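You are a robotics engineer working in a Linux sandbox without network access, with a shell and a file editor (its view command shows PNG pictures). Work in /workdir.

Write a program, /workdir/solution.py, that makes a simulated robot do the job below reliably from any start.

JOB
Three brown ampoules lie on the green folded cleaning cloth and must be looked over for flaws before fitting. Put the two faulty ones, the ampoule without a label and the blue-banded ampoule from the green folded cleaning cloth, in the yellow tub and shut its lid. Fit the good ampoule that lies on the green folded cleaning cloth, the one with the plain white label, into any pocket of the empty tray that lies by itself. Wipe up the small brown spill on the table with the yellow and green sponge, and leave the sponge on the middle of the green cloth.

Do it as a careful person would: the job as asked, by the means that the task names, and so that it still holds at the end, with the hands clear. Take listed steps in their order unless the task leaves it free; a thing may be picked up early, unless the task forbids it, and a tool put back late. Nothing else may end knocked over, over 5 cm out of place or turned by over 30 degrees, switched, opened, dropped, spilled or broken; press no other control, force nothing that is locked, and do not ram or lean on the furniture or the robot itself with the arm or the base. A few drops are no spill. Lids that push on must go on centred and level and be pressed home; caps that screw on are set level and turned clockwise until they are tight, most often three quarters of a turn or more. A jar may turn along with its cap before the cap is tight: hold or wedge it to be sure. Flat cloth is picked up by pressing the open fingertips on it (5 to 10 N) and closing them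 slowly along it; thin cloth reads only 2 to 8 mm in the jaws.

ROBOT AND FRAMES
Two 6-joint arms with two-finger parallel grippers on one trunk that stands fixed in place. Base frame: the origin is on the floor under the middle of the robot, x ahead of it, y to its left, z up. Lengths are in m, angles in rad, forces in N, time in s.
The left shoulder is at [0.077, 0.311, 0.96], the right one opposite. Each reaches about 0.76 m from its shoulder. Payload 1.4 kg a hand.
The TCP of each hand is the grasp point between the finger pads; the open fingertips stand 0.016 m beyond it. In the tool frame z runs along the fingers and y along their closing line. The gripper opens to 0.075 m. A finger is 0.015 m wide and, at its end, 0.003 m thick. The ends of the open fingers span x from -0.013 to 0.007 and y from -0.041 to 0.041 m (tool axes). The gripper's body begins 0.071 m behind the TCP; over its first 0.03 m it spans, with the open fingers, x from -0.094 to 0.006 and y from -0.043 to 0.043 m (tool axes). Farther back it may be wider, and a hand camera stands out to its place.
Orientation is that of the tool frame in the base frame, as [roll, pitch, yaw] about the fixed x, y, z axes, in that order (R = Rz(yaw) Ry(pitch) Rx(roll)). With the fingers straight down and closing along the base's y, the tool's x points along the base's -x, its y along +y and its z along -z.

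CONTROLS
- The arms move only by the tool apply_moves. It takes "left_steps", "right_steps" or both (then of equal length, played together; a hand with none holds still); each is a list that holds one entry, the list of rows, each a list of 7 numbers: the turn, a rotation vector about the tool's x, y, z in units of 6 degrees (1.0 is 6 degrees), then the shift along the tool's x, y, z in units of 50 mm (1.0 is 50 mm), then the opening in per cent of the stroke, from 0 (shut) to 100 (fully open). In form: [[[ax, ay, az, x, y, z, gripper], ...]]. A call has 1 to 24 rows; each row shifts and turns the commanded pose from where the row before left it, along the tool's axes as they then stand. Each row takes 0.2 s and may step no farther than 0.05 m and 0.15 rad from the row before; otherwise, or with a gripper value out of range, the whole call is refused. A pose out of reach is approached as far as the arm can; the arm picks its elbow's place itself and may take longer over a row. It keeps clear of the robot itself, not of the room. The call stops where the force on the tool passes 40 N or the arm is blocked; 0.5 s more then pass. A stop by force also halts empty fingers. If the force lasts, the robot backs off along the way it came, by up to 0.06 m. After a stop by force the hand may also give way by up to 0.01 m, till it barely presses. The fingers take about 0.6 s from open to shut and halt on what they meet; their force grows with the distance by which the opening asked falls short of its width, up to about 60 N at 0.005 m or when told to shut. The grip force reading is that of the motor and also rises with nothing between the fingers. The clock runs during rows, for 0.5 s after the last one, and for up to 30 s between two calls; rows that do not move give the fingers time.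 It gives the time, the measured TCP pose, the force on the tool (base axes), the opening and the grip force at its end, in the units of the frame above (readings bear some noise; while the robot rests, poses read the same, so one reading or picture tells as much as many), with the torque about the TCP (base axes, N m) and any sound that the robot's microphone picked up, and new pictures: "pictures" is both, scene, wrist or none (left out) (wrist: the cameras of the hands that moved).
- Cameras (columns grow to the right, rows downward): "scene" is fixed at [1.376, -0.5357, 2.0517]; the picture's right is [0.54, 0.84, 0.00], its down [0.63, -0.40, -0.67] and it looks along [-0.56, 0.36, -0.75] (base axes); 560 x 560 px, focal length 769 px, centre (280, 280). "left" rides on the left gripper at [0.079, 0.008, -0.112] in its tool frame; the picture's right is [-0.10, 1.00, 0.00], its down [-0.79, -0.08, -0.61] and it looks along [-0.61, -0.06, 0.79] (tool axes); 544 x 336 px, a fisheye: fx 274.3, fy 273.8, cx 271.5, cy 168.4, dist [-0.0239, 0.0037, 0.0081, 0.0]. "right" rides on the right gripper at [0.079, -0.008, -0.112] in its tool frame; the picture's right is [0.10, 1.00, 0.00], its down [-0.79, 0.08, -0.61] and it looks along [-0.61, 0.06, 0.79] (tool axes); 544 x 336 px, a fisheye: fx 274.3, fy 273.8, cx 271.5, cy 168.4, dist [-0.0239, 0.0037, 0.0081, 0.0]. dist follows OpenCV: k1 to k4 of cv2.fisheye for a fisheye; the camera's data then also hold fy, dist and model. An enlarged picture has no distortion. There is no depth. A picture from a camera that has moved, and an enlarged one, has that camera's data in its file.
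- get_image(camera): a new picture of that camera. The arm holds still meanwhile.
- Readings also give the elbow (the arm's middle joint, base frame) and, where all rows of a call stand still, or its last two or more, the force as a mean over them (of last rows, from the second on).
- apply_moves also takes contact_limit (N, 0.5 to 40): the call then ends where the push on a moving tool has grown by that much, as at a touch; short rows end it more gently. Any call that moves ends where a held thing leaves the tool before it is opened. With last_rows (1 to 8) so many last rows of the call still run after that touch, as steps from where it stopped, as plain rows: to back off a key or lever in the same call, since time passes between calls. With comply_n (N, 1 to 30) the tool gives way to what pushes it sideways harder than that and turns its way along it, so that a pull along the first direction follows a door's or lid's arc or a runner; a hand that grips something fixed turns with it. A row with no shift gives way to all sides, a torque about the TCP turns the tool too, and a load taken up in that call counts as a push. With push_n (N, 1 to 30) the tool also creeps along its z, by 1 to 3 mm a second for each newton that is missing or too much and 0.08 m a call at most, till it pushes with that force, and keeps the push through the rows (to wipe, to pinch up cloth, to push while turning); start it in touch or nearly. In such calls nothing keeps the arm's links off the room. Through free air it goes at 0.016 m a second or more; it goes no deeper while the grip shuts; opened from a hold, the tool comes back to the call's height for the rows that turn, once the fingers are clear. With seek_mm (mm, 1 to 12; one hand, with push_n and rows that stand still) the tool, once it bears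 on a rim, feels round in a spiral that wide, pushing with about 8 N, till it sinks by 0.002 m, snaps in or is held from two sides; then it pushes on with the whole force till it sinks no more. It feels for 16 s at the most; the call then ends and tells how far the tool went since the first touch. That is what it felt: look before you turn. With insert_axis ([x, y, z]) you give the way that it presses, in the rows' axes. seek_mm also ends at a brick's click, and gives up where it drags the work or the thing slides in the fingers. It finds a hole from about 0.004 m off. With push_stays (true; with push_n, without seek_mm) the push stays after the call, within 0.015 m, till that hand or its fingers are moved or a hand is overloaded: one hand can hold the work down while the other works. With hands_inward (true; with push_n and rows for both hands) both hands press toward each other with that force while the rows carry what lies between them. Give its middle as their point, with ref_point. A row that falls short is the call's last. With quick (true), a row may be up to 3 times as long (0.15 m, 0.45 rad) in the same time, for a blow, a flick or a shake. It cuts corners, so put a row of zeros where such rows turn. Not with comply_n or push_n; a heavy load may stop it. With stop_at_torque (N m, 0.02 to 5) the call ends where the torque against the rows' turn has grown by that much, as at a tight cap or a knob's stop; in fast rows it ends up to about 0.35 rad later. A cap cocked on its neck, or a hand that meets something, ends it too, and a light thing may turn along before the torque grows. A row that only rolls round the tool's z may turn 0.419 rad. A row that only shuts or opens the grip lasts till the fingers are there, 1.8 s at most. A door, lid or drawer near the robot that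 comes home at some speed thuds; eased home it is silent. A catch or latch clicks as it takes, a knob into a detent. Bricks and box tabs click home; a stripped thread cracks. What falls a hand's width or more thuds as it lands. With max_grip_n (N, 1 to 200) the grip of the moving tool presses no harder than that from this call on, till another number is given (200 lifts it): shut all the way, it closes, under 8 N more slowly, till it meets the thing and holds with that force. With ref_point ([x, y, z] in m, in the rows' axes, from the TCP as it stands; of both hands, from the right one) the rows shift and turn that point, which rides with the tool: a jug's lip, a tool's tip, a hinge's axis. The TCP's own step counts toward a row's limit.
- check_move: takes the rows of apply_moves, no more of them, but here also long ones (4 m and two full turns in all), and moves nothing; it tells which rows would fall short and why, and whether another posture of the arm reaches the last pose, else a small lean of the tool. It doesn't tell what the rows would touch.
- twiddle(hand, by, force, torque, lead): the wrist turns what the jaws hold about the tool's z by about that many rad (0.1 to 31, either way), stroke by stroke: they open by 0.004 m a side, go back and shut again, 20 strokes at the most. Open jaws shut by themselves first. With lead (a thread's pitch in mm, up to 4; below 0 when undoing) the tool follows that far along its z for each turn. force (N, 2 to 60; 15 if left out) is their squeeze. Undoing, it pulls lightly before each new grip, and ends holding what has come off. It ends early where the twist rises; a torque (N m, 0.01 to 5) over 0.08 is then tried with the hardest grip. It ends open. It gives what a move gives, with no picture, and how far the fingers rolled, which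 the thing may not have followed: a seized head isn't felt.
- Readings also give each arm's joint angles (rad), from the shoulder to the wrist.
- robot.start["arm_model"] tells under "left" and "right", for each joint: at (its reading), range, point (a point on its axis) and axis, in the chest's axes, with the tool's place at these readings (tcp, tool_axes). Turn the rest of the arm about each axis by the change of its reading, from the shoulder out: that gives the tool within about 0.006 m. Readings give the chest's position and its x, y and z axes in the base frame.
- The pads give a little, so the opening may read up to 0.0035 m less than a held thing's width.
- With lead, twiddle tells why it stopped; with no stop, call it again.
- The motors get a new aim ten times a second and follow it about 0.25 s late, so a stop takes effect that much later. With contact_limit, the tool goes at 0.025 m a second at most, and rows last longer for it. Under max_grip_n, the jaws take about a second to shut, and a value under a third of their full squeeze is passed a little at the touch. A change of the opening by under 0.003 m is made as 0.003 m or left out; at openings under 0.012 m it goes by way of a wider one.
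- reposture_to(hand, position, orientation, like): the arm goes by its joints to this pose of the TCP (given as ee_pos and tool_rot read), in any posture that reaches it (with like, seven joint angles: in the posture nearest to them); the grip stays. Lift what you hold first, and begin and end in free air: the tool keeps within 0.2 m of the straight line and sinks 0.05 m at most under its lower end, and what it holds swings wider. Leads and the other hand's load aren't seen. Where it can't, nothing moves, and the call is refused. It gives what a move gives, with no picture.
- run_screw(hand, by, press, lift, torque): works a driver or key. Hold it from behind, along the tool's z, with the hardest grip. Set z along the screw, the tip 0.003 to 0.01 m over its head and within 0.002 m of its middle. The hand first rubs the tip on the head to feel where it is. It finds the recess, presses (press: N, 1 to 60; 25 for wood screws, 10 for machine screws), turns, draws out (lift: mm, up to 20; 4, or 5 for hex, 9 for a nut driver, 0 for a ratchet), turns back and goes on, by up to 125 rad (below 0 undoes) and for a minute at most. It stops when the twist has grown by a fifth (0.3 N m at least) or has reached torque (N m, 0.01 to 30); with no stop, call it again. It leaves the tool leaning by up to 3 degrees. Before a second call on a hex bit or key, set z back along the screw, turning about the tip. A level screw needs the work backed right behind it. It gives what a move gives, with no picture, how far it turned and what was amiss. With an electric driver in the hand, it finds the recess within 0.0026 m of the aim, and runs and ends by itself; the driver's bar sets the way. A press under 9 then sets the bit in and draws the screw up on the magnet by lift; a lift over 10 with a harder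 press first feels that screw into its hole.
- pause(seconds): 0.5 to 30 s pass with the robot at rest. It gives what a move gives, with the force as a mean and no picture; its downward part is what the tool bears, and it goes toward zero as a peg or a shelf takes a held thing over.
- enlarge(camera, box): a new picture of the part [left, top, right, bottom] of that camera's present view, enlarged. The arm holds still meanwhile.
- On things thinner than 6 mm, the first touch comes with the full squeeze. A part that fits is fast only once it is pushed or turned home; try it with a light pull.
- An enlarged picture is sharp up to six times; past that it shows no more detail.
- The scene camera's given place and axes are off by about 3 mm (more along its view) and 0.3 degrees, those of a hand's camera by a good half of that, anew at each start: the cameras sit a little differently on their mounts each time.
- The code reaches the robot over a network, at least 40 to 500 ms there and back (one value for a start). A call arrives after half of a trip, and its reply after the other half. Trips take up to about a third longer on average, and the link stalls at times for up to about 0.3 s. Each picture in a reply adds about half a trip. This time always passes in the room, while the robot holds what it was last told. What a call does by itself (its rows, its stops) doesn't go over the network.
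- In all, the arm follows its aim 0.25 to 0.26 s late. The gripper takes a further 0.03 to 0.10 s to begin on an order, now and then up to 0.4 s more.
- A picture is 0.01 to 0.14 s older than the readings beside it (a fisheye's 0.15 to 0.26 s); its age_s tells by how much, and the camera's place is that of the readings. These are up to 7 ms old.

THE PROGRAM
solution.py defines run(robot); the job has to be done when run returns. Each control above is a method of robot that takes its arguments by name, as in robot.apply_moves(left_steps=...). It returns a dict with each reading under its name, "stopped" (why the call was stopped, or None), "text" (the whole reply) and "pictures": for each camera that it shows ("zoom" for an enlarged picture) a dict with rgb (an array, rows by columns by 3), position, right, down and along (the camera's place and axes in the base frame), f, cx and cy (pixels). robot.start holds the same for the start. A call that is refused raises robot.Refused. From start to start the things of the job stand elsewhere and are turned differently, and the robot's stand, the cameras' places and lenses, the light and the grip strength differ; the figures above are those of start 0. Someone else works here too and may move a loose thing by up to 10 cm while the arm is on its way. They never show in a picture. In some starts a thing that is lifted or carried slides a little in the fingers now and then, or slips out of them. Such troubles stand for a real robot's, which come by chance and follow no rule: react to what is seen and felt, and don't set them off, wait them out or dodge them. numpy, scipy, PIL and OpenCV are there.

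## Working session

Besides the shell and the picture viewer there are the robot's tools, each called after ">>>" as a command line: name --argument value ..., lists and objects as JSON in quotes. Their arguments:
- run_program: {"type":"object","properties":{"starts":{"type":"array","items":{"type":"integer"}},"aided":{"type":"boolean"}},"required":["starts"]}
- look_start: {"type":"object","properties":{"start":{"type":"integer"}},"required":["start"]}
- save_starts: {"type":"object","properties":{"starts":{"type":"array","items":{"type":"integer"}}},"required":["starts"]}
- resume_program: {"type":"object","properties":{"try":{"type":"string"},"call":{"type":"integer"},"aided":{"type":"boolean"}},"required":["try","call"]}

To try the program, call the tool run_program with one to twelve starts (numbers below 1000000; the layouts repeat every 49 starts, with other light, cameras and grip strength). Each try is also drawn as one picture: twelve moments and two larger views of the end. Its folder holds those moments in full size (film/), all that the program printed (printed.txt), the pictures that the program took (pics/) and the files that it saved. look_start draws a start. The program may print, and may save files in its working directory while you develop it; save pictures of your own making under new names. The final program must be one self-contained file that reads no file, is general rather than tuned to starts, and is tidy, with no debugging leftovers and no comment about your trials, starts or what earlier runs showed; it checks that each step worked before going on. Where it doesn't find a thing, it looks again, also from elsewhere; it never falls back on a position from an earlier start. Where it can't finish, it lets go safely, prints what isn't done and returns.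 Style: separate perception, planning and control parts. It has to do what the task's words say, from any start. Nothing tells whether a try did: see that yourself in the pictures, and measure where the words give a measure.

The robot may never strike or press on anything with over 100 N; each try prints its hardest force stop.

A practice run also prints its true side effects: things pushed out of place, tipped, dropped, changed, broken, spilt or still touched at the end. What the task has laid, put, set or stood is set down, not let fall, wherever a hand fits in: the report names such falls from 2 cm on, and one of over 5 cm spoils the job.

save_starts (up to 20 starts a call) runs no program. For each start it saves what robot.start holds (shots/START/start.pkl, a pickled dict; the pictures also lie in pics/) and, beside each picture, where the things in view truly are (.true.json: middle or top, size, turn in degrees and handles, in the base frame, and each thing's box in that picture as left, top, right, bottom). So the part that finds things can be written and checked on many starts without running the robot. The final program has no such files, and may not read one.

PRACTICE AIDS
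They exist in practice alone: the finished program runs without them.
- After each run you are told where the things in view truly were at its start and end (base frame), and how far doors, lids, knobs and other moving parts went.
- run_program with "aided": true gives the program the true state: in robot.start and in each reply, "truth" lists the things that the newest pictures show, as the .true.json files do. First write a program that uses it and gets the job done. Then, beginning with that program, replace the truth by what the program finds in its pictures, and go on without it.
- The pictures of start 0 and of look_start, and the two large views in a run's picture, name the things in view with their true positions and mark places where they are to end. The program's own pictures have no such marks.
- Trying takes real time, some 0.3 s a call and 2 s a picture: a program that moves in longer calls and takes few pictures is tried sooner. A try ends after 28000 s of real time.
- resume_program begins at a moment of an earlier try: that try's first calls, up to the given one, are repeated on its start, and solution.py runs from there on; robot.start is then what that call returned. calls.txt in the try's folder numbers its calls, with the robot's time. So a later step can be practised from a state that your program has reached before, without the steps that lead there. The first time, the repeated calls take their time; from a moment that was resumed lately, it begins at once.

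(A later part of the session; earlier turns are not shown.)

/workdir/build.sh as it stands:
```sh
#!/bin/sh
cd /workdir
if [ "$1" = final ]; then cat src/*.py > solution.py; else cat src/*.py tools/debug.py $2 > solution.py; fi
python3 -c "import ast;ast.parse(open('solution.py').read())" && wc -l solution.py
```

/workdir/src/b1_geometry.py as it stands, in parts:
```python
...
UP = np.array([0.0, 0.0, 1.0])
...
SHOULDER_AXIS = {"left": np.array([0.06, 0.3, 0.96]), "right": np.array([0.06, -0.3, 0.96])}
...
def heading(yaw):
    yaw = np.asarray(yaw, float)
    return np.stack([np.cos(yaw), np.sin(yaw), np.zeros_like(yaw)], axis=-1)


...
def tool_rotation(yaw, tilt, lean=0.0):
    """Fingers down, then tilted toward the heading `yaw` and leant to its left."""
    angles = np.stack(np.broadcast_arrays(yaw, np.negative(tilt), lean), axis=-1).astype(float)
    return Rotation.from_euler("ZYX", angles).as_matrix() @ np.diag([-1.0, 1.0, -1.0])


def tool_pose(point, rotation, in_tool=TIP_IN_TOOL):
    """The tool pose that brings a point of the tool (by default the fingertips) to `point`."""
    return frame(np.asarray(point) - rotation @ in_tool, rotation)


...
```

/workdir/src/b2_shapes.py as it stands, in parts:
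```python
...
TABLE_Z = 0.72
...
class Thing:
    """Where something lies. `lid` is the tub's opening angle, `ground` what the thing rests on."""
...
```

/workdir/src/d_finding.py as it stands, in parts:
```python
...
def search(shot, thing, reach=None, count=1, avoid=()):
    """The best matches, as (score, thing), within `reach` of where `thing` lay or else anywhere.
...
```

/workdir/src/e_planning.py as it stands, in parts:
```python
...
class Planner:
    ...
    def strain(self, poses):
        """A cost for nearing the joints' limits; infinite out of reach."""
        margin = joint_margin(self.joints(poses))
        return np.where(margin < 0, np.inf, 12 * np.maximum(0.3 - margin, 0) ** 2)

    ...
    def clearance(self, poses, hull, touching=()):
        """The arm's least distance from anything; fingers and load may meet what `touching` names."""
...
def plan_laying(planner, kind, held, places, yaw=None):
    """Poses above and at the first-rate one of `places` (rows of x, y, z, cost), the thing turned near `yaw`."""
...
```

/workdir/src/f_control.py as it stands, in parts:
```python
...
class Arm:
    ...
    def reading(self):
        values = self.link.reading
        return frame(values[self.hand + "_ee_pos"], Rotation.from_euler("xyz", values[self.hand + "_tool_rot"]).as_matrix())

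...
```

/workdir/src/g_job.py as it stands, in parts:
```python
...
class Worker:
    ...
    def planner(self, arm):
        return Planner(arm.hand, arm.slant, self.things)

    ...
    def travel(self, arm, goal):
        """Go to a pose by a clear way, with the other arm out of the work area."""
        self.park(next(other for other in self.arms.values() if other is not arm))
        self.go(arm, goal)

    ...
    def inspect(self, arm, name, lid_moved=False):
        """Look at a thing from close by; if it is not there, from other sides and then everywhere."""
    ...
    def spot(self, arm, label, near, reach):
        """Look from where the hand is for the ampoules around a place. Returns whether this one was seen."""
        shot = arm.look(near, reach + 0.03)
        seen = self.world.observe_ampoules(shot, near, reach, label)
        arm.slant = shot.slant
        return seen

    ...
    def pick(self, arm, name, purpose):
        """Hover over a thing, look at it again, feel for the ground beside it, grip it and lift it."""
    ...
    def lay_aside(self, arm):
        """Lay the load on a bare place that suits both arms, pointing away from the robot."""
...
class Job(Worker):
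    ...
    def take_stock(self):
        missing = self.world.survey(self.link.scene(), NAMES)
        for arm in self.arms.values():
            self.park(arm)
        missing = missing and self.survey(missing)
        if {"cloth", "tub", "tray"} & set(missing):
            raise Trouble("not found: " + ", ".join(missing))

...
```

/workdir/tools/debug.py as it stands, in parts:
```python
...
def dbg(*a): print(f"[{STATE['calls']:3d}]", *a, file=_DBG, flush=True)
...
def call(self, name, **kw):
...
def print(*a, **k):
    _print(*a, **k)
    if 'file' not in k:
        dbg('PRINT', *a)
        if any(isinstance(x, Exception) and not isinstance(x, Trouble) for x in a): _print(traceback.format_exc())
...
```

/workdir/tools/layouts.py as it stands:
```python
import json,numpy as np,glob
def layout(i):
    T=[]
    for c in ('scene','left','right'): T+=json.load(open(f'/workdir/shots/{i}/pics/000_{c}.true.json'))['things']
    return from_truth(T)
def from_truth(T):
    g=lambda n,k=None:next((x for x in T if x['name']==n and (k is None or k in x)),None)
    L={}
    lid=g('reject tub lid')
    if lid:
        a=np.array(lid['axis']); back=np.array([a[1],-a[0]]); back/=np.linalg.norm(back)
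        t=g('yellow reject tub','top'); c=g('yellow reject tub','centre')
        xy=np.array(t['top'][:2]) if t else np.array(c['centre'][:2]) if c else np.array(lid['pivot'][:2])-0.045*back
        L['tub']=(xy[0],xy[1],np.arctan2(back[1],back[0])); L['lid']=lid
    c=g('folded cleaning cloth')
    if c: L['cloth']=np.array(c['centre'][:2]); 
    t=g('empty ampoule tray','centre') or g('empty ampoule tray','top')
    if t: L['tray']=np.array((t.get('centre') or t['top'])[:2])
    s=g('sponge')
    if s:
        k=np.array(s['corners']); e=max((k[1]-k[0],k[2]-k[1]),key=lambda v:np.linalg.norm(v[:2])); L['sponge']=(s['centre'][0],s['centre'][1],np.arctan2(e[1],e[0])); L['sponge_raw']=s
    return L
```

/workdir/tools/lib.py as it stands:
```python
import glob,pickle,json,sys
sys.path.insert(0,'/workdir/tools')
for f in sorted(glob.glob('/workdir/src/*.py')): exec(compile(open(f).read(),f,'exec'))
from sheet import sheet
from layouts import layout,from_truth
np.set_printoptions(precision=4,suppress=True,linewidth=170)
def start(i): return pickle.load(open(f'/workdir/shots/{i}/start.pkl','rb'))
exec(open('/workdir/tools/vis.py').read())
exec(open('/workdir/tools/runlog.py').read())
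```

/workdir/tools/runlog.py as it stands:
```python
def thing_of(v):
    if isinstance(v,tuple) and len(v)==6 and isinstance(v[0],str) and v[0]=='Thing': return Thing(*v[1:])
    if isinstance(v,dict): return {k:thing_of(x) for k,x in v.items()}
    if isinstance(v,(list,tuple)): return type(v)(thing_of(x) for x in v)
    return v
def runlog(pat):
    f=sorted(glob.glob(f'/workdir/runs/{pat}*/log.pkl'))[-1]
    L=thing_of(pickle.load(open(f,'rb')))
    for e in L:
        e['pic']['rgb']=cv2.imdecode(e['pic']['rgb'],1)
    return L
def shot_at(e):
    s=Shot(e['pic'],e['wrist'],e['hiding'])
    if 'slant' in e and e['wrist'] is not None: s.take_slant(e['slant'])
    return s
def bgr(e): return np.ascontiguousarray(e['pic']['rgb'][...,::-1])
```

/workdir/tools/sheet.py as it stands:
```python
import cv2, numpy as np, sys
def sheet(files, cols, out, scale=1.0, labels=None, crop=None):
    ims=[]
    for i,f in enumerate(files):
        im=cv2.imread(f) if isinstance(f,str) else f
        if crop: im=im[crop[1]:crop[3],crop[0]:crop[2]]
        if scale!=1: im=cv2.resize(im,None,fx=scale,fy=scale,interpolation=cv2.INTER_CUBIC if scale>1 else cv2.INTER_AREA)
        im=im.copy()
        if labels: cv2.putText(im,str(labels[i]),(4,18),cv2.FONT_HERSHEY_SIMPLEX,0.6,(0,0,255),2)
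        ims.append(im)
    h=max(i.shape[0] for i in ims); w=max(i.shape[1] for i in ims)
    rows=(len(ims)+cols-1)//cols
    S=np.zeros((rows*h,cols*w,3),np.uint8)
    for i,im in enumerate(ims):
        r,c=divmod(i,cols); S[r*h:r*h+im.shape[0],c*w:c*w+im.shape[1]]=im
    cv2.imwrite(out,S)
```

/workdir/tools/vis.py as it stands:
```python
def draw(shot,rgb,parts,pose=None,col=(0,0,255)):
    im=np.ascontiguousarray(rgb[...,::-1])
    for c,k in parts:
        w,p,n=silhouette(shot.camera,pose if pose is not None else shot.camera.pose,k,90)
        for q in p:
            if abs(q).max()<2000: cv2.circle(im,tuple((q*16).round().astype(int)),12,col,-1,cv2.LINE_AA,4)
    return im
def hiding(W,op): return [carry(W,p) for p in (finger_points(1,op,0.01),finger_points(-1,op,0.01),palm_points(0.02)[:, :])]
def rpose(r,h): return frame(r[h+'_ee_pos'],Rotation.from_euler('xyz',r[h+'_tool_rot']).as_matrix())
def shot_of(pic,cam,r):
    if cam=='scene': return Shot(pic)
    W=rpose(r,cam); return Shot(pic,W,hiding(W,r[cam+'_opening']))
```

>>> run_program --starts '[166,98,58,93,55,91]' --aided true

```text
start 166: the program ran to its end; ended at 1179 s after 943 calls; force stops 0; side effects: sponge tipped; picture: runs/020_start166/film.png
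truly, at the start (base frame, m): unlabelled ampoule middle [0.496, 0.27, 0.745], turned -90.0 degrees; yellow reject tub top [0.674, -0.088, 0.723], turned 28.0 degrees; blue-banded ampoule middle [0.496, 0.22, 0.745], turned -90.0 degrees; reject tub lid middle [0.641, -0.026, 0.856], turned to 120.2 degrees (shut 0.0, open 125.0); ampoule middle [0.496, 0.165, 0.745], turned -90.0 degrees; empty ampoule tray top [0.44, 0.02, 0.721], turned -90.0 degrees; sponge middle [0.567, -0.266, 0.736]; folded cleaning cloth middle [0.49, 0.22, 0.73], turned -90.0 degrees; empty ampoule tray middle [0.44, 0.02, 0.723], turned -90.0 degrees
truly, at the end (base frame, m): unlabelled ampoule middle [0.402, 0.359, 0.725], turned -87.0 degrees; yellow reject tub top [0.674, -0.088, 0.723], turned 28.0 degrees; blue-banded ampoule middle [0.655, -0.068, 0.728], turned -31.0 degrees; reject tub lid middle [0.641, -0.026, 0.856], turned to 120.2 degrees (shut 0.0, open 125.0); ampoule middle [0.439, 0.014, 0.726], turned -91.0 degrees; empty ampoule tray top [0.44, 0.021, 0.721], turned -90.0 degrees; sponge middle [0.484, 0.257, 0.773]; folded cleaning cloth middle [0.491, 0.203, 0.73], turned -91.0 degrees
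truly, parts that move: reject tub lid turns from 0 (shut) to 125 (open) degrees: 120.2 at the start, 120.2 to 120.2 on the way, 120.2 at the end; carton side panel turns from 86 (shut) to 0 (open) degrees: 1.2 at the start, 1.2 to 86 on the way, 86 at the end; carton front panel turns from 86 (shut) to 0 (open) degrees: 1.2 at the start, 1.2 to 86 on the way, 86 at the end; carton end flap turns from 0 (shut) to 92 (open) degrees: 0 at the start, 0 to 0 on the way, 0 at the end; carton end flap turns from 0 (shut) to 92 (open) degrees: 90 at the start, 90 to 90 on the way, 90 at the end; carton end flap turns from 0 (shut) to 92 (open) degrees: 90 at the start, 0 to 90 on the way, 90 at the end; long carton flap turns from 0 (shut) to 170 (open) degrees: 128 at the start, 128 to 128 on the way, 128 at the end; short carton flap turns from 0 (shut) to 170 (open) degrees: 100 at the start, 100 to 100 on the way, 100 at the end
done: find the things
  trouble: no arm can carry it there
  trouble: no arm can carry it there
  trouble: no arm can carry it there
  trouble: no arm can carry it there
  trouble: no arm can carry it there
NOT DONE: put the ampoule without a label in the tub (no arm can carry it there)
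  trouble: no arm can carry it there
  trouble: no arm can carry it there
done: put the blue-banded ampoule in the tub
NOT DONE: shut the tub's lid (an earlier step is not done)
done: fit the good ampoule into the tray
done: wipe up the spill
  trouble: the cloth is out of reach
  trouble: the sponge lies off the middle of the cloth
  trouble: the sponge is no longer where it was
  trouble: the grip missed the sponge
  trouble: the grip missed the sponge
NOT DONE: leave the sponge on the middle of the cloth (the grip missed the sponge)
done: clear the hands

start 98: the program ran to its end; ended at 419 s after 278 calls; force stops 0; side effects: sponge tipped; picture: runs/020_start98/film.png
truly, at the start (base frame, m): unlabelled ampoule middle [0.496, 0.22, 0.745], turned -90.0 degrees; yellow reject tub top [0.569, -0.073, 0.723], turned -173.0 degrees; blue-banded ampoule middle [0.496, 0.17, 0.745], turned -90.0 degrees; reject tub lid middle [0.578, -0.143, 0.856], turned to 120.2 degrees (shut 0.0, open 125.0); ampoule middle [0.496, 0.115, 0.745], turned -90.0 degrees; empty ampoule tray top [0.44, -0.03, 0.721], turned -90.0 degrees; sponge middle [0.578, -0.192, 0.736]; folded cleaning cloth middle [0.49, 0.17, 0.73], turned -90.0 degrees; empty ampoule tray middle [0.44, -0.03, 0.723], turned -90.0 degrees; yellow reject tub middle [0.569, -0.072, 0.767], turned -173.0 degrees; long carton flap middle [0.646, 0.628, 0.874], turned to 128.0 degrees (shut 0.0, open 170.0)
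truly, at the end (base frame, m): reject tub lid middle [0.568, -0.07, 0.817], turned to -0.0 degrees (shut 0.0, open 125.0); ampoule middle [0.439, -0.037, 0.726], turned -90.0 degrees; empty ampoule tray top [0.44, -0.03, 0.721], turned -90.0 degrees; sponge middle [0.498, 0.21, 0.773]; folded cleaning cloth middle [0.509, 0.151, 0.73], turned -66.0 degrees
truly, parts that move: reject tub lid turns from 0 (shut) to 125 (open) degrees: 120.2 at the start, -0 to 120.2 on the way, -0 at the end; long carton flap turns from 0 (shut) to 170 (open) degrees: 128 at the start, 128 to 128 on the way, 128 at the end; carton side panel turns from 86 (shut) to 0 (open) degrees: 1.2 at the start, 1.2 to 86 on the way, 86 at the end; carton front panel turns from 86 (shut) to 0 (open) degrees: 1.2 at the start, 1.2 to 86 on the way, 1.2 at the end; carton end flap turns from 0 (shut) to 92 (open) degrees: 90 at the start, 0 to 90 on the way, 90 at the end; carton side panel turns from 86 (shut) to 0 (open) degrees: 86 at the start, 86 to 86 on the way, 86 at the end; carton end flap turns from 0 (shut) to 92 (open) degrees: 90 at the start, 90 to 90 on the way, 90 at the end; carton end flap turns from 0 (shut) to 92 (open) degrees: 90 at the start, 90 to 90 on the way, 90 at the end
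done: find the things
done: put the ampoule without a label in the tub
done: put the blue-banded ampoule in the tub
done: shut the tub's lid
done: fit the good ampoule into the tray
done: wipe up the spill
  trouble: the sponge lies off the middle of the cloth
  trouble: the grip missed the sponge
  trouble: the sponge lies off the middle of the cloth
  trouble: the sponge is no longer where it was
  trouble: the sponge is no longer where it was
NOT DONE: leave the sponge on the middle of the cloth (the sponge is no longer where it was)
done: clear the hands

start 58: the program ran to its end; ended at 472 s after 300 calls; force stops 0; side effects: none; picture: runs/020_start58/film.png
truly, at the start (base frame, m): unlabelled ampoule middle [0.396, 0.22, 0.745], turned -90.0 degrees; yellow reject tub top [0.574, -0.065, 0.723], turned -95.0 degrees; blue-banded ampoule middle [0.396, 0.17, 0.745], turned -90.0 degrees; reject tub lid middle [0.644, -0.071, 0.856], turned to 120.2 degrees (shut 0.0, open 125.0); ampoule middle [0.396, 0.115, 0.745], turned -90.0 degrees; empty ampoule tray top [0.34, -0.03, 0.721], turned -90.0 degrees; sponge middle [0.592, -0.223, 0.736]; folded cleaning cloth middle [0.39, 0.17, 0.73], turned -90.0 degrees; empty ampoule tray middle [0.34, -0.03, 0.723], turned -90.0 degrees; yellow reject tub middle [0.573, -0.065, 0.767], turned -95.0 degrees
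truly, at the end (base frame, m): yellow reject tub top [0.563, -0.057, 0.723], turned -97.0 degrees; reject tub lid middle [0.56, -0.056, 0.817], turned to -0.0 degrees (shut 0.0, open 125.0); ampoule middle [0.342, -0.013, 0.726], turned -92.0 degrees; empty ampoule tray top [0.341, -0.019, 0.721], turned -92.0 degrees; sponge middle [0.398, 0.161, 0.756]; folded cleaning cloth middle [0.393, 0.168, 0.73], turned -89.0 degrees; long carton flap middle [0.546, 0.628, 0.874], turned to 128.0 degrees (shut 0.0, open 170.0); short carton flap middle [0.414, 0.791, 0.824], turned to 3.9 degrees (shut 0.0, open 170.0); carton side panel middle [0.555, -0.432, 0.73], turned to 1.2 degrees (shut 86.0, open 0.0); carton front panel middle [0.587, -0.44, 0.738], turned to 1.2 degrees (shut 86.0, open 0.0); ampoule middle [0.471, 0.788, 0.778], turned -66.0 degrees
truly, parts that move: reject tub lid turns from 0 (shut) to 125 (open) degrees: 120.2 at the start, -0 to 120.2 on the way, -0 at the end; long carton flap turns from 0 (shut) to 170 (open) degrees: 128 at the start, 128 to 128 on the way, 128 at the end; short carton flap turns from 0 (shut) to 170 (open) degrees: 3.9 at the start, 3.9 to 3.9 on the way, 3.9 at the end; carton side panel turns from 86 (shut) to 0 (open) degrees: 1.2 at the start, 1.2 to 86 on the way, 1.2 at the end; carton end flap turns from 0 (shut) to 92 (open) degrees: 90 at the start, 0 to 90 on the way, 90 at the end; carton front panel turns from 86 (shut) to 0 (open) degrees: 1.2 at the start, 1.2 to 86 on the way, 1.2 at the end; carton side panel turns from 86 (shut) to 0 (open) degrees: 86 at the start, 86 to 86 on the way, 86 at the end; carton end flap turns from 0 (shut) to 92 (open) degrees: 90 at the start, 90 to 90 on the way, 90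 at the end
done: find the things
done: put the ampoule without a label in the tub
done: put the blue-banded ampoule in the tub
done: shut the tub's lid
done: fit the good ampoule into the tray
done: wipe up the spill
done: leave the sponge on the middle of the cloth
done: clear the hands

start 93: the program ran to its end; ended at 381 s after 218 calls; force stops 0; side effects: sponge was laid on the spill, not wiped over it; picture: runs/020_start93/film.png
truly, at the start (base frame, m): unlabelled ampoule middle [0.496, 0.22, 0.745], turned -90.0 degrees; blue-banded ampoule middle [0.496, 0.17, 0.745], turned -90.0 degrees; reject tub lid middle [0.586, 0.034, 0.856], turned to 120.2 degrees (shut 0.0, open 125.0); ampoule middle [0.496, 0.115, 0.745], turned -90.0 degrees; empty ampoule tray top [0.44, -0.03, 0.721], turned -90.0 degrees; sponge middle [0.688, -0.294, 0.736]; folded cleaning cloth middle [0.49, 0.17, 0.73], turned -90.0 degrees; empty ampoule tray middle [0.44, -0.03, 0.723], turned -90.0 degrees; yellow reject tub middle [0.583, -0.037, 0.767], turned -3.0 degrees; long carton flap middle [0.646, 0.628, 0.874], turned to 128.0 degrees (shut 0.0, open 170.0)
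truly, at the end (base frame, m): yellow reject tub top [0.584, -0.037, 0.723], turned -3.0 degrees; reject tub lid middle [0.583, -0.04, 0.817], turned to -0.0 degrees (shut 0.0, open 125.0); ampoule middle [0.438, -0.036, 0.726], turned -90.0 degrees; empty ampoule tray top [0.439, -0.03, 0.721], turned -90.0 degrees; sponge middle [0.728, -0.271, 0.736]; folded cleaning cloth middle [0.491, 0.168, 0.73], turned -90.0 degrees; long carton flap middle [0.646, 0.628, 0.874], turned to 128.0 degrees (shut 0.0, open 170.0)
truly, parts that move: reject tub lid turns from 0 (shut) to 125 (open) degrees: 120.2 at the start, -0 to 120.2 on the way, -0 at the end; long carton flap turns from 0 (shut) to 170 (open) degrees: 128 at the start, 128 to 128 on the way, 128 at the end; carton side panel turns from 86 (shut) to 0 (open) degrees: 86 at the start, 86 to 86 on the way, 86 at the end; carton end flap turns from 0 (shut) to 92 (open) degrees: 90 at the start, 0 to 90 on the way, 0 at the end; carton side panel turns from 86 (shut) to 0 (open) degrees: 86 at the start, 86 to 86 on the way, 86 at the end; carton front panel turns from 86 (shut) to 0 (open) degrees: 86 at the start, 1.2 to 86 on the way, 1.2 at the end; carton end flap turns from 0 (shut) to 92 (open) degrees: 90 at the start, 90 to 90 on the way, 90 at the end; carton side panel turns from 86 (shut) to 0 (open) degrees: 86 at the start, 86 to 86 on the way, 86 at the end
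done: find the things
done: put the ampoule without a label in the tub
done: put the blue-banded ampoule in the tub
done: shut the tub's lid
done: fit the good ampoule into the tray
  trouble: the grip missed the sponge
  trouble: no grasp on the sponge is within reach
  trouble: the grip missed the sponge
  trouble: no grasp on the sponge is within reach
  trouble: no grasp on the sponge is within reach
NOT DONE: wipe up the spill (no grasp on the sponge is within reach)
  trouble: no grasp on the sponge is within reach
  trouble: no grasp on the sponge is within reach
  trouble: no grasp on the sponge is within reach
  trouble: no grasp on the sponge is within reach
  trouble: no grasp on the sponge is within reach
NOT DONE: leave the sponge on the middle of the cloth (no grasp on the sponge is within reach)
done: clear the hands

start 55: the program ran to its end; ended at 435 s after 235 calls; force stops 0; side effects: none; picture: runs/020_start55/film.png
truly, at the start (base frame, m): unlabelled ampoule middle [0.446, 0.22, 0.745], turned -90.0 degrees; yellow reject tub top [0.61, -0.072, 0.723], turned 37.0 degrees; blue-banded ampoule middle [0.446, 0.17, 0.745], turned -90.0 degrees; reject tub lid middle [0.568, -0.016, 0.856], turned to 120.2 degrees (shut 0.0, open 125.0); ampoule middle [0.446, 0.115, 0.745], turned -90.0 degrees; empty ampoule tray top [0.39, -0.03, 0.721], turned -90.0 degrees; sponge middle [0.512, -0.287, 0.736]; folded cleaning cloth middle [0.44, 0.17, 0.73], turned -90.0 degrees; empty ampoule tray middle [0.39, -0.03, 0.723], turned -90.0 degrees; long carton flap middle [0.596, 0.628, 0.874], turned to 128.0 degrees (shut 0.0, open 170.0); yellow reject tub middle [0.61, -0.073, 0.767], turned 37.0 degrees; short carton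 flap middle [0.464, 0.791, 0.824], turned to 3.9 degrees (shut 0.0, open 170.0)
truly, at the end (base frame, m): unlabelled ampoule middle [0.449, 0.221, 0.745], turned -90.0 degrees; yellow reject tub top [0.61, -0.072, 0.723], turned 37.0 degrees; reject tub lid middle [0.568, -0.016, 0.856], turned to 120.2 degrees (shut 0.0, open 125.0); ampoule middle [0.386, -0.034, 0.726], turned 88.0 degrees; empty ampoule tray top [0.386, -0.027, 0.721], turned -92.0 degrees; sponge middle [0.448, 0.171, 0.756]; folded cleaning cloth middle [0.443, 0.171, 0.73], turned -90.0 degrees; carton side panel middle [0.605, -0.432, 0.73], turned to 1.2 degrees (shut 86.0, open 0.0)
truly, parts that move: reject tub lid turns from 0 (shut) to 125 (open) degrees: 120.2 at the start, 120.2 to 120.2 on the way, 120.2 at the end; long carton flap turns from 0 (shut) to 170 (open) degrees: 128 at the start, 128 to 128 on the way, 128 at the end; short carton flap turns from 0 (shut) to 170 (open) degrees: 3.9 at the start, 3.9 to 3.9 on the way, 3.9 at the end; carton side panel turns from 86 (shut) to 0 (open) degrees: 1.2 at the start, 1.2 to 86 on the way, 1.2 at the end; carton side panel turns from 86 (shut) to 0 (open) degrees: 86 at the start, 86 to 86 on the way, 86 at the end; carton front panel turns from 86 (shut) to 0 (open) degrees: 86 at the start, 1.2 to 86 on the way, 1.2 at the end; carton end flap turns from 0 (shut) to 92 (open) degrees: 0 at the start, 0 to 0 on the way, 0 at the end; carton end flap turns from 0 (shut) to 92 (open) degrees: 90 at the start, 90 to 90 on the way, 90 at the end
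done: find the things
  trouble: no grasp on the ampoule is within reach
  trouble: the ampoule is no longer where it was
  trouble: the ampoule is no longer where it was
  trouble: no grasp on the ampoule is within reach
  trouble: the ampoule is no longer where it was
NOT DONE: put the ampoule without a label in the tub (the ampoule is no longer where it was)
  trouble: the ampoule is no longer where it was
done: put the blue-banded ampoule in the tub
NOT DONE: shut the tub's lid (an earlier step is not done)
done: fit the good ampoule into the tray
done: wipe up the spill
done: leave the sponge on the middle of the cloth
done: clear the hands

start 91: the program ran to its end; ended at 566 s after 332 calls; force stops 0; side effects: none; picture: runs/020_start91/film.png
truly, at the start (base frame, m): unlabelled ampoule middle [0.496, 0.17, 0.745], turned -90.0 degrees; yellow reject tub top [0.664, -0.129, 0.723], turned 31.0 degrees; blue-banded ampoule middle [0.496, 0.12, 0.745], turned -90.0 degrees; reject tub lid middle [0.628, -0.069, 0.856], turned to 120.2 degrees (shut 0.0, open 125.0); ampoule middle [0.496, 0.065, 0.745], turned -90.0 degrees; empty ampoule tray top [0.44, -0.08, 0.721], turned -90.0 degrees; sponge middle [0.601, -0.282, 0.736]; folded cleaning cloth middle [0.49, 0.12, 0.73], turned -90.0 degrees; empty ampoule tray middle [0.44, -0.08, 0.723], turned -90.0 degrees; long carton flap middle [0.646, 0.578, 0.874], turned to 128.0 degrees (shut 0.0, open 170.0); short carton flap middle [0.514, 0.741, 0.824], turned to 3.9 degrees (shut 0.0, open 170.0); yellow reject tub middle [0.664, -0.13, 0.767], turned 31.0 degrees
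truly, at the end (base frame, m): yellow reject tub top [0.665, -0.131, 0.723], turned 31.0 degrees; reject tub lid middle [0.666, -0.134, 0.817], turned to -0.0 degrees (shut 0.0, open 125.0); ampoule middle [0.439, -0.086, 0.726], turned 90.0 degrees; empty ampoule tray top [0.44, -0.079, 0.721], turned -90.0 degrees; sponge middle [0.501, 0.112, 0.756]; folded cleaning cloth middle [0.493, 0.123, 0.73], turned -89.0 degrees
truly, parts that move: reject tub lid turns from 0 (shut) to 125 (open) degrees: 120.2 at the start, -0 to 120.2 on the way, -0 at the end; long carton flap turns from 0 (shut) to 170 (open) degrees: 128 at the start, 128 to 128 on the way, 128 at the end; short carton flap turns from 0 (shut) to 170 (open) degrees: 3.9 at the start, 3.9 to 3.9 on the way, 3.9 at the end; carton side panel turns from 86 (shut) to 0 (open) degrees: 86 at the start, 86 to 86 on the way, 86 at the end; carton front panel turns from 86 (shut) to 0 (open) degrees: 86 at the start, 1.2 to 86 on the way, 1.2 at the end; carton end flap turns from 0 (shut) to 92 (open) degrees: 0 at the start, 0 to 0 on the way, 0 at the end; carton end flap turns from 0 (shut) to 92 (open) degrees: 90 at the start, 90 to 90 on the way, 90 at the end; carton side panel turns from 86 (shut) to 0 (open) degrees: 1.2 at the start, 1.2 to 1.2 on the way, 1.2 at the end
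done: find the things
done: put the ampoule without a label in the tub
  trouble: the ampoule is no longer where it was
done: put the blue-banded ampoule in the tub
done: shut the tub's lid
  trouble: the grip missed the ampoule
done: fit the good ampoule into the tray
done: wipe up the spill
  trouble: the sponge lies off the middle of the cloth
  trouble: the sponge lies off the middle of the cloth
  trouble: the sponge lies off the middle of the cloth
done: leave the sponge on the middle of the cloth
done: clear the hands
```

```bash
cd /workdir; t(){ awk "/$2/{p=1} p" runs/$1/debug.txt | grep -v "refine\|go [LR] tip\[260" | sed 's/  */ /g; s/-> None//; s/observe_ampoules/amp/' | cut -c1-150 | head -$3; }; t 020_start98 "> wipe" 62; echo; t 020_start93 "> wipe" 22
```

```text
[134] > wipe 
[134] > inspect R sponge
[136] go R tip[537, -193, 815] t7  [-0.5, 1.0, 0.0]
[138] sight #30 -> {tub[568, -68, 720] y-83 lid-0, sponge[574, -188, 720] y-61, tray[438, -25, 720] y-0} 
[138] > inspect R spill
[139] go R tip[409, -214, 815] t7  [-1.1, -2.6, -1.1]
[141] sight #31 -> {spill[436, -196, 720] y0, tray[442, -24, 720] y0} 
[141] > pick R sponge
[142] grip R 0.075  0.0747
[143] go R tip[576, -202, 789] t25  [-0.2, -1.4, -0.5]
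[145] sight #32 -> {spill[441, -201, 720] y0, sponge[579, -196, 720] y-61} 
[155] lower R tip[579, -196, 735] t25 0.03 -> True tip[581, -194, 724] t25 F[6.3, 0.6, 6.2]
[157] grip R 0 9  0.0445
[158] opening (0.02, 0.042)
[159] go R tip[441, -201, 766] t24  [-1.9, -0.6, -2.2]
[169] lower R tip[441, -201, 743] t24 0.036 -> True tip[445, -201, 724] t25 F[-3.0, -0.8, 8.9]
[174] go R tip[458, -324, 778] t7  [-0.1, 0.0, -0.2]
[176] spill_left #33 -> (0, [441.2, -200.7, 720.0], True) 
[176] PRINT done: wipe up the spill
[176] > rest_sponge 
[176] > inspect R cloth
[178] go R tip[315, 168, 831] t19  [0.1, -0.1, -0.6]
[180] sight #34 -> {cloth[462, 174, 720] y0} 
[180] > lay R Plan(1.1)
[181] go R tip[461, 173, 793] t34  [2.1, -1.3, 0.2]
[188] lower R tip[461, 173, 768] t34 0.033 -> True tip[463, 176, 754] t35 F[3.4, 5.3, 2.0]
[189] grip R 0.075  0.075
[190] > inspect L sponge
[193] go L tip[429, 189, 835] t7  [-6.7, 1.4, -6.6]
[195] sight #35 -> {cloth[489, 165, 720] y0, sponge[443, 198, 740] y-187, tray[451, -32, 720] y1} 
[195] PRINT trouble: the sponge lies off the middle of the cloth
[195] > recover 
[196] > rest_sponge 
[196] > inspect L sponge
[197] go L tip[407, 208, 835] t7  [0.3, 1.4, -3.0]
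[199] sight #36 -> {sponge[436, 174, 740] y-195, tray[453, -32, 720] y1} 
[199] > pick L sponge
[200] grip L 0.075  0.0745
[201] go L tip[426, 176, 805] t18  [-1.6, 2.2, 1.0]
[203] sight #37 -> {cloth[495, 168, 720] y0, sponge[437, 197, 740] y-187, tray[452, -34, 720] y0} 
[204] go L tip[427, 199, 805] t18  [-1.1, -0.1, -1.8]
[206] sight #38 -> {cloth[498, 171, 720] y0, sponge[437, 200, 740] y-187, tray[454, -32, 720] y1} 
[210] lower L tip[437, 200, 750] t18 0.03 -> True tip[442, 197, 757] t19 F[-3.6, 1.4, 12.4]
[212] grip L 0 9  0.002
[213] grip L 0.075  0.075
[214] PRINT trouble: the grip missed the sponge
[214] > recover 
[215] > rest_sponge 
[215] > inspect L sponge
[216] go L tip[400, 210, 835] t7  [-2.4, -0.1, -1.8]
[218] sight #39 -> {cloth[499, 156, 720] y15, sponge[477, 152, 740] y-210, tray[454, -32, 720] y1} 
[218] > pick L sponge
[219] grip L 0.075  0.075
[220] go L tip[468, 157, 805] t18  [-0.4, 0.0, -0.4]
[222] sight #40 -> {cloth[500, 153, 720] y15, sponge[444, 137, 740] y-127, tray[450, -37, 720] y1} 
[223] go L tip[438, 128, 805] t18  [0.7, -1.5, -0.5]
[225] sight #41 -> {cloth[506, 159, 720] y15, sponge[448, 137, 740] y-135} 
[231] lower L tip[448, 137, 750] t18 0.03 -> True tip[452, 135, 748] t18 F[-0.3, -0.4, 7.4]
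[233] grip L 0 9  0.028
[234] > inspect L cloth
[235] go L tip[513, 318, 841] t7  [-1.3, 0.6, -0.3]
[237] sight #42 -> {cloth[518, 150, 720] y30} 

[124] > wipe 
[124] > inspect R sponge
[126] go R tip[622, -284, 799] t25  [0.5, 2.9, 1.0]
[128] sight #26 -> {sponge[686, -293, 720] y-82} 
[128] > inspect R spill
[129] go R tip[400, -224, 815] t7  [-0.7, 1.1, -0.3]
[131] sight #27 -> {spill[440, -196, 720] y0, tray[453, -26, 720] y-3} 
[131] > pick R sponge
[132] grip R 0.075  0.0752
[133] go R tip[670, -276, 787] t44  [1.8, 1.7, 1.7]
[135] sight #28 -> {sponge[688, -292, 720] y-81} 
[144] lower R tip[690, -302, 740] t44 0.03 -> True tip[697, -301, 733] t46 F[-1.5, -0.1, 0.1]
[146] grip R 0 9  0.0072
[147] grip R 0.075  0.0744
[148] PRINT trouble: the grip missed the sponge
[148] > recover 
[150] > wipe 
[150] > inspect R sponge
[151] go R tip[623, -293, 799] t25  [-1.7, 1.2, -2.7]
[153] sight #29 -> {sponge[709, -288, 720] y-74} 
[153] > inspect R spill
[154] go R tip[403, -206, 815] t7  [-0.4, 1.7, 0.0]
```

```bash
cd /workdir && cat >> tools/lib.py <<'E'
def tru(e,key):
    return [((np.array(t['centre'])*1000).round().astype(int).tolist(), t.get('yaw')) for t in (e['truth'] or []) if key in t['name'] and 'centre' in t and t['centre'][1]<0.5]
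E
python3 - <<'E'
exec(open('tools/lib.py').read())
L=runlog('020_start98'); M=runlog('020_start93')
for i in (32,34,35,37,38,39,41): print(i,tru(L[i],'sponge'),tru(L[i],'cloth'),(L[i]['slant']*1000).round())
for i in (26,28,29): print(i,tru(M[i],'sponge'),(M[i]['slant']*1000).round(),[(f[1][2]*1000).round() for f in M[i].get('fits',[])])
sheet([bgr(L[34]),bgr(L[35]),bgr(L[38]),bgr(L[39]),bgr(M[26]),bgr(M[28])],3,'/tmp/v.png',0.85,['98 #34','35','38','39','93 #26','28'])
E
```

```text
32 [([578, -192, 736], None)] [([490, 168, 730], -90.0)] [-15.  -6.   0.]
34 [([322, 166, 830], None)] [([490, 168, 730], -90.0)] [-23.  22.  -5.]
35 [([432, 169, 756], None)] [([491, 168, 730], -90.0)] [2. 3. 0.]
37 [([432, 169, 756], None)] [([491, 168, 730], -90.0)] [ -2. -46.   5.]
38 [([432, 169, 756], None)] [([491, 168, 730], -90.0)] [  1. -43.   5.]
39 [([438, 137, 756], None)] [([495, 153, 730], -75.0)] [ -1. -41.   5.]
41 [([438, 137, 756], None)] [([495, 153, 730], -75.0)] [  4. -42.   7.]
26 [([688, -294, 736], None)] [0. 0. 0.] [array([-19.,  20.,  -2.])]
28 [([688, -294, 736], None)] [-19. -14.   0.] [array([ 1., 21., -5.])]
29 [([710, -284, 736], None)] [ 1. 21. -5.] [array([-36.,   7.,  -4.])]
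```

View /tmp/v.png

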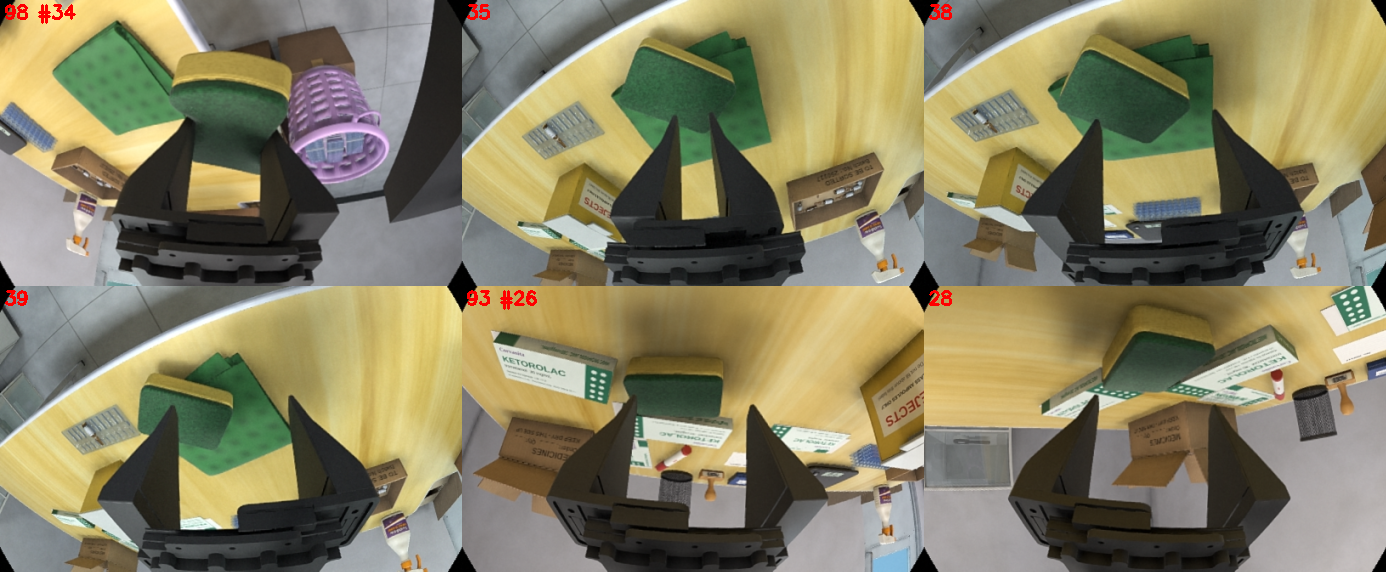

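```bash
cd /workdir && t(){ awk "/$2/{p=1} p" runs/$1/debug.txt | grep -v "refine\|go [LR] tip\[260\|grip . 0.0" | sed 's/  */ /g; s/-> None//; s/observe_ampoules/amp/; s/ampoule\[/[/g' | cut -c1-150 | head -$3; }; t 020_start166 "> take_stock" 36 | tail -34; echo; t 020_start55 "> take_stock" 44 | tail -42
```

```text
[ 1] sight #0 -> {tub[671, -93, 720] y118 lid119} 
[ 1] sight #0 -> {} 
[ 1] sight #0 -> {sponge[566, -272, 720] y39} 
[ 1] sight #0 -> {spill[431, -156, 720] y0} 
[ 2] > survey (tray)
[ 3] sight #1 -> {} 
[ 4] go R tip[355, -257, 943] t7  [0.8, 1.6, -1.6]
[ 6] sight #2 -> {tray[423, 29, 720] y4} 
[ 6] PRINT done: find the things
[ 6] > discard bare
[ 6] > find_ampoule bare
[ 8] go L tip[474, 207, 818] t7  [2.9, -3.2, 2.7]
[ 10] sight #3 -> {cloth[492, 215, 720] y0, tray[441, 17, 720] y-2} 
[ 11] amp #4 bare -> True {[499, 218, 745] y-2, [498, 163, 745] y-2, [501, 267, 745] y-1}
[ 11] > pick L bare
[ 13] go L tip[494, 267, 802] t6  [-1.3, 1.0, -0.6]
[ 15] amp #5 bare -> True {[499, 218, 745] y-2, [498, 163, 745] y-2, [501, 270, 745] y-1}
[ 24] lower L tip[498, 270, 754] t6 0.033 -> True tip[496, 271, 741] t6 F[4.0, -0.3, 6.4]
[ 25] grip L 0 15  0.0092
[ 26] > lay_aside L
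[ 27] > lay L Plan(11.6)
[ 28] go L tip[482, 345, 756] t6  [-0.6, -1.6, 1.0]
[ 35] lower L tip[482, 345, 731] t6 0.033 -> True tip[482, 344, 722] t6 F[3.5, 0.8, 4.4]
[ 37] > find_ampoule bare
[ 38] go L tip[458, 341, 818] t7  [-0.8, -1.3, 2.2]
[ 40] sight #7 -> {cloth[489, 230, 720] y0} 
[ 41] amp #8 bare -> True {[499, 218, 745] y-2, [498, 163, 745] y-2, [486, 345, 725] y-0}
[ 41] > pick L bare
[ 43] go L tip[479, 345, 782] t6  [0.7, -0.8, 2.5]
[ 45] sight #9 -> {cloth[486, 230, 720] y0} 
[ 46] amp #10 bare -> True {[499, 218, 745] y-2, [498, 163, 745] y-2, [484, 345, 725] y0}
[ 56] lower L tip[481, 345, 733] t6 0.033 -> True tip[480, 345, 721] t6 F[4.3, -0.3, 6.4]
[ 57] grip L 0 15  0.0092
[ 58] > lay_aside L

[ 1] sight #0 -> {tub[609, -71, 720] y127 lid118} 
[ 1] sight #0 -> {tray[389, -29, 720] y-0} 
[ 1] sight #0 -> {sponge[511, -286, 720] y59} 
[ 1] sight #0 -> {spill[386, -198, 720] y0} 
[ 2] PRINT done: find the things
[ 2] > discard bare
[ 2] > find_ampoule bare
[ 3] go L tip[426, 182, 818] t7  [-4.7, -2.0, -2.4]
[ 5] sight #1 -> {cloth[433, 167, 720] y0, tray[392, -34, 720] y1} 
[ 6] amp #2 bare -> True {[444, 172, 745] y1, [445, 117, 745] y-0, [443, 222, 745] y1}
[ 6] > inspect R tub False
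[ 8] go R tip[525, -106, 931] t19  [0.7, 1.7, -0.2]
[ 10] sight #3 -> {tub[618, -67, 720] y127 lid121} 
[ 10] > pick R bare
[ 12] go R tip[422, 210, 793] t43  [0.2, 1.3, 0.3]
[ 14] amp #4 bare -> True {[444, 172, 745] y1, [445, 117, 745] y-0, [471, 232, 745] y-0}
[ 14] PRINT trouble: no grasp on the ampoule is within reach
[ 14] > recover 
[ 15] > discard bare
[ 15] > find_ampoule bare
[ 18] go L tip[444, 236, 818] t7  [-2.6, 1.1, -3.5]
[ 20] sight #5 -> {cloth[438, 169, 720] y0, tray[394, -37, 720] y1} 
[ 21] amp #6 bare -> True {[449, 166, 745] y1, [445, 117, 745] y-0, [448, 218, 745] y1}
[ 21] > pick R bare
[ 25] go R tip[425, 210, 793] t43  [0.6, 0.1, -0.0]
[ 27] amp #7 bare -> False {[449, 166, 745] y1, [445, 117, 745] y-0, [448, 218, 745] y1}
[ 27] PRINT trouble: the ampoule is no longer where it was
[ 27] > recover 
[ 28] > discard bare
[ 28] > find_ampoule bare
[ 31] go L tip[422, 224, 818] t7  [-0.9, 0.9, -2.7]
[ 33] sight #8 -> {cloth[443, 169, 720] y0, tray[396, -37, 720] y1} 
[ 34] amp #9 bare -> True {[449, 169, 745] y1, [445, 117, 745] y-0, [450, 220, 745] y1}
[ 34] > pick R bare
[ 38] go R tip[428, 208, 793] t43  [1.1, -0.8, 0.9]
[ 40] amp #10 bare -> False {[477, 178, 745] y-1, [445, 117, 745] y-0, [450, 220, 745] y1}
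[ 40] PRINT trouble: the ampoule is no longer where it was
[ 40] > recover 
[ 41] > discard bare
[ 41] > find_ampoule bare
[ 44] go L tip[423, 226, 818] t7  [-1.9, 0.6, -0.8]
[ 46] sight #11 -> {cloth[443, 171, 720] y0, tray[396, -37, 720] y1} 
```

```bash
cd /workdir && python3 - <<'E'
exec(open('tools/lib.py').read())
L=runlog('020_start166'); M=runlog('020_start55')
s=shot_at(L[0]); print(search(s,Thing('tray',TABLE_Z*UP),None)[0][0])
sc=[e for e in L if e['wrist'] is None][2]; s2=shot_at(sc)
for i in (3,4,7,10): print(i,(M[i]['slant']*1000).round(),[(f[1][2]*1000).round() for f in M[i].get('fits',[])], tru(M[i],'unlab'))
w=cv2.cvtColor((s2.colours['wood']*255).astype(np.uint8),cv2.COLOR_GRAY2BGR)
sheet([bgr(sc)[150:460,130:440],w[150:460,130:440],bgr(M[4]),bgr(M[7])],4,'/tmp/v.png',1.05,['166','wood','55 #4','#7'])
E
cat /tmp/p.py
```

```text
0.5738003253936768
3 [0. 0. 0.] [array([ 16., -21.,   5.])] [([446, 220, 745], -90.0)]
4 [ 16. -21.   5.] [array([ 16., -19.,   5.])] [([446, 220, 745], -90.0)]
7 [ 16. -19.   5.] [array([ 16., -19.,   8.])] [([446, 220, 745], -90.0)]
10 [ 16. -19.   8.] [array([ 16., -18.,   8.])] [([446, 220, 745], -90.0)]
import sys; sys.path.insert(0,'/workdir/tools')
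from lib import *
import time
def world(i):
    L=layout(i); P=lambda p,z=TABLE_Z:np.array([p[0],p[1],z])
    T=dict(cloth=Thing('cloth',P(L['cloth'])),tray=Thing('tray',P(L['tray'])),spill=Thing('spill',P(L['tray']+[0,-0.17])),
      sponge=Thing('sponge',P(L['sponge']),L['sponge'][2]),tub=Thing('tub',P(L['tub']),L['tub'][2],np.radians(120)))
    for n,y in(('plain',-0.055),('blue',0),('bare',0.05)): T[n]=Thing('ampoule',P(L['cloth']+[0.006,y],0.7452),ground='cloth')
    return T
def tilt(p): return round(np.degrees(np.arccos(-p[2,2])))
def both(T,f):
    r=[(f(Planner(h,np.zeros(3),T)),h) for h in HANDS]; return min(r,key=lambda a:a[0].cost)
if __name__=='__main__':
  for i in eval(sys.argv[1]):
    T=world(i); line=f'{i:2d}'; t0=time.time()
    g,h=both(T,lambda p:plan_grasp(p,'bare',lambda p,held:plan_tub_release(p,held).cost))
    if g:
        r=plan_tub_release(Planner(h,np.zeros(3),T),g.held); line+=f' tub {h[0]} {g.cost:4.1f} t{tilt(r.poses[-1]):2d} fall {(r.poses[-1]@g.held)[2,3]-0.728:.3f}'
    else: line+=' tub NONE'+' '*18
    line+=f' {time.time()-t0:.0f}s'; t0=time.time()
    for a,b in((120,60),(60,0)):
        T['tub']=replace(T['tub'],lid=np.radians(a)); g,h=both(T,lambda p:plan_lid_push(p,np.radians(b)))
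        line+=f' |lid {h[0]} {g.cost:4.1f} t{tilt(g.poses[0]):2d}' if g else ' |lid NONE      '
    line+=f' {time.time()-t0:.0f}s'; t0=time.time()
    T['tub']=replace(T['tub'],lid=0.); del T['bare'],T['blue']
    g,h=both(T,lambda p:plan_grasp(p,'plain',lambda p,held:choose_pocket(p,held)[1]))
    line+=f' |tray {h[0]} {g.cost:4.1f} t{tilt(g.poses[0]):2d}' if g else ' |tray NONE'
    del T['plain']; pl=[[*T['cloth'].position[:2],0.74,0]]
    g,h=both(T,lambda p:plan_grasp(p,'sponge',lambda p,held:plan_wipe(p,held).cost+plan_laying(p,'sponge',held,pl).cost))
    line+=f' |sponge {h[0]} {g.cost:4.1f} t{tilt(g.poses[0]):2d}' if g else ' |sponge NONE'
    print(line,f'{time.time()-t0:.0f}s',flush=True)
```

View /tmp/v.png

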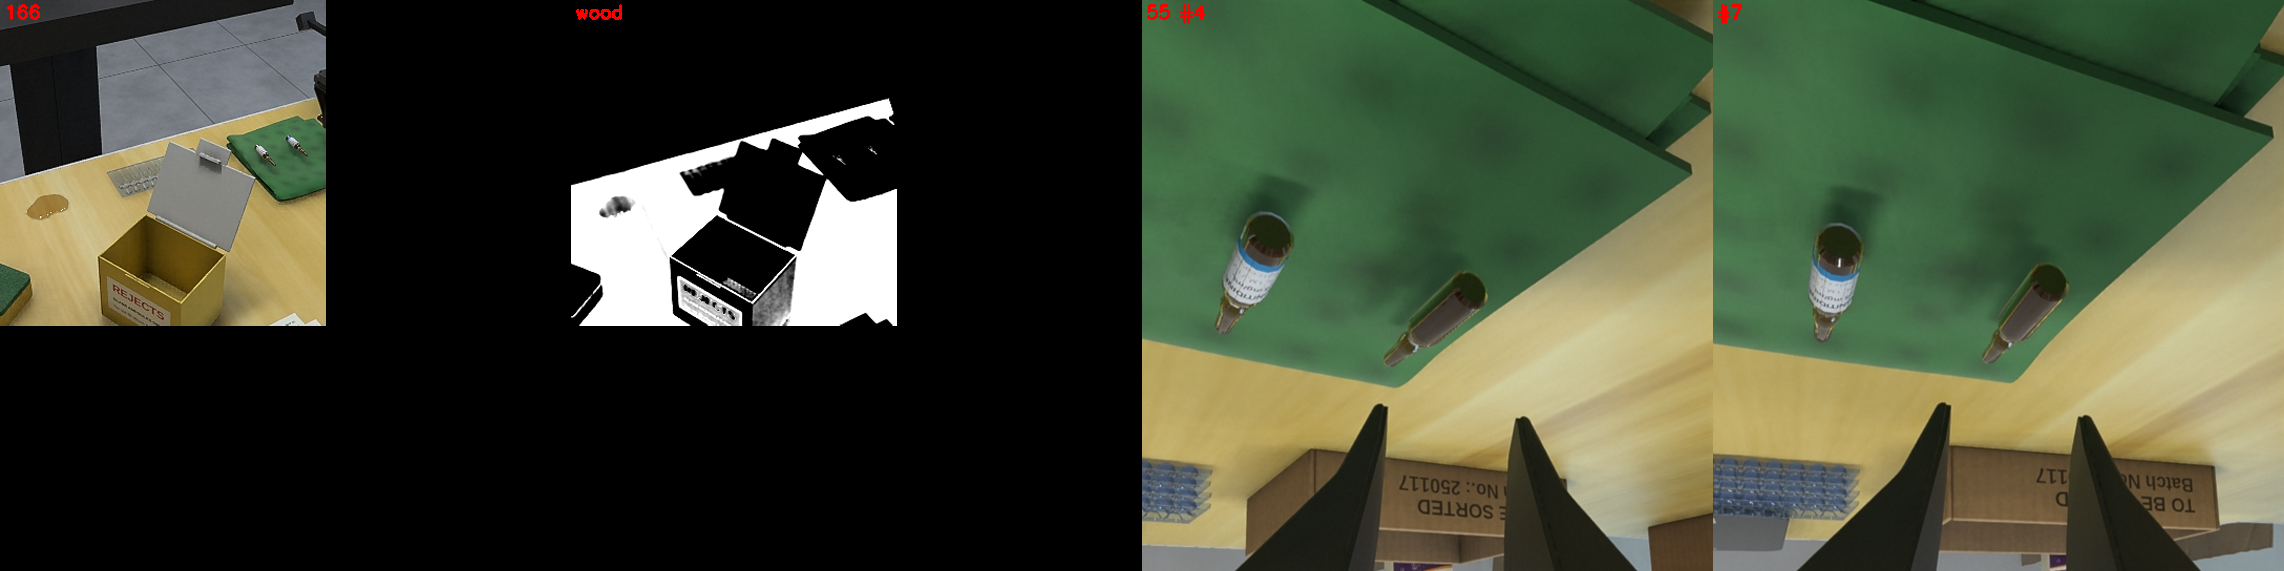

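```bash
cd /workdir && cat > /tmp/cal.py <<'E'
def MAIN(job):
    job.take_stock(); out=[]
    for hand in ('right','left'):
        arm=job.arms[hand]
        job.inspect(arm,'sponge')
        job.pick(arm,'sponge',lambda *_:0.0)
        sg=1 if hand=='left' else -1
        def rec():
            job.link.call('pause',seconds=0.5); r=job.link.call('enlarge',camera=hand,box=[100,0,444,336])
            t=[t for t in r['truth'] if t['name']=='sponge']
            if t: out.append((hand,arm.reading,np.array(job.link.reading[hand+'_joint angles']),t[0],arm.opening))
        rec()
        for b,r,tilt,tw in [(0,.35,5,0),(0,.45,5,0),(0,.45,25,0),(0,.45,45,0),(0,.55,25,0),(0,.6,45,0),(30,.35,5,0),(30,.45,10,0),(30,.55,25,0),(30,.62,45,0),(55,.4,5,0),(55,.48,15,0),(55,.55,30,0),(55,.62,45,0),(55,.6,45,-40),(55,.5,25,-40),(20,.45,20,-70),(20,.45,20,70),(0,.55,40,60),(0,.55,40,-60)]:
            yaw=-sg*np.radians(b); p=SHOULDER_AXIS[hand]+r*heading(yaw); p[2]=0.80
            if np.linalg.norm((p-job.things['tub'].position)[:2])<0.19: p[2]=0.95
            g=tool_pose(p,tool_rotation(yaw-sg*np.radians(tw),np.radians(tilt)))
            pl=job.planner(arm)
            if not np.isfinite(pl.strain(g)) or pl.clearance(g,arm.hull)<0.02: continue
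            try: job.travel(arm,g); rec()
            except Trouble as e: dbg('skip',e)
        pickle.dump(out,open('cal.pkl','wb'))
        if hand=='right':
            plan=plan_laying(job.planner(arm),'sponge',arm.load[2],[[*(job.things['tray'].position+[0.0,-0.0,0]+[0.1,0.06,0]),0]],0.0) if 0 else None
            job.lay_aside(arm)
E
./build.sh dev /tmp/cal.py; python3 - <<'E'
exec(open('/workdir/tools/lib.py').read())
for i in range(49):
    L=layout(i)
    if L['tub'][1]<-0.2 or L['tub'][0]>0.66: print(i,L['cloth'].round(2),L['tub'][:2].round(2),L['sponge'][:2].round(2),end=' | ')
E
```

```text
1856 solution.pyTraceback (most recent call last):
  File "<stdin>", line 4, in <module>
AttributeError: 'tuple' object has no attribute 'round'. Did you mean: 'count'?
```

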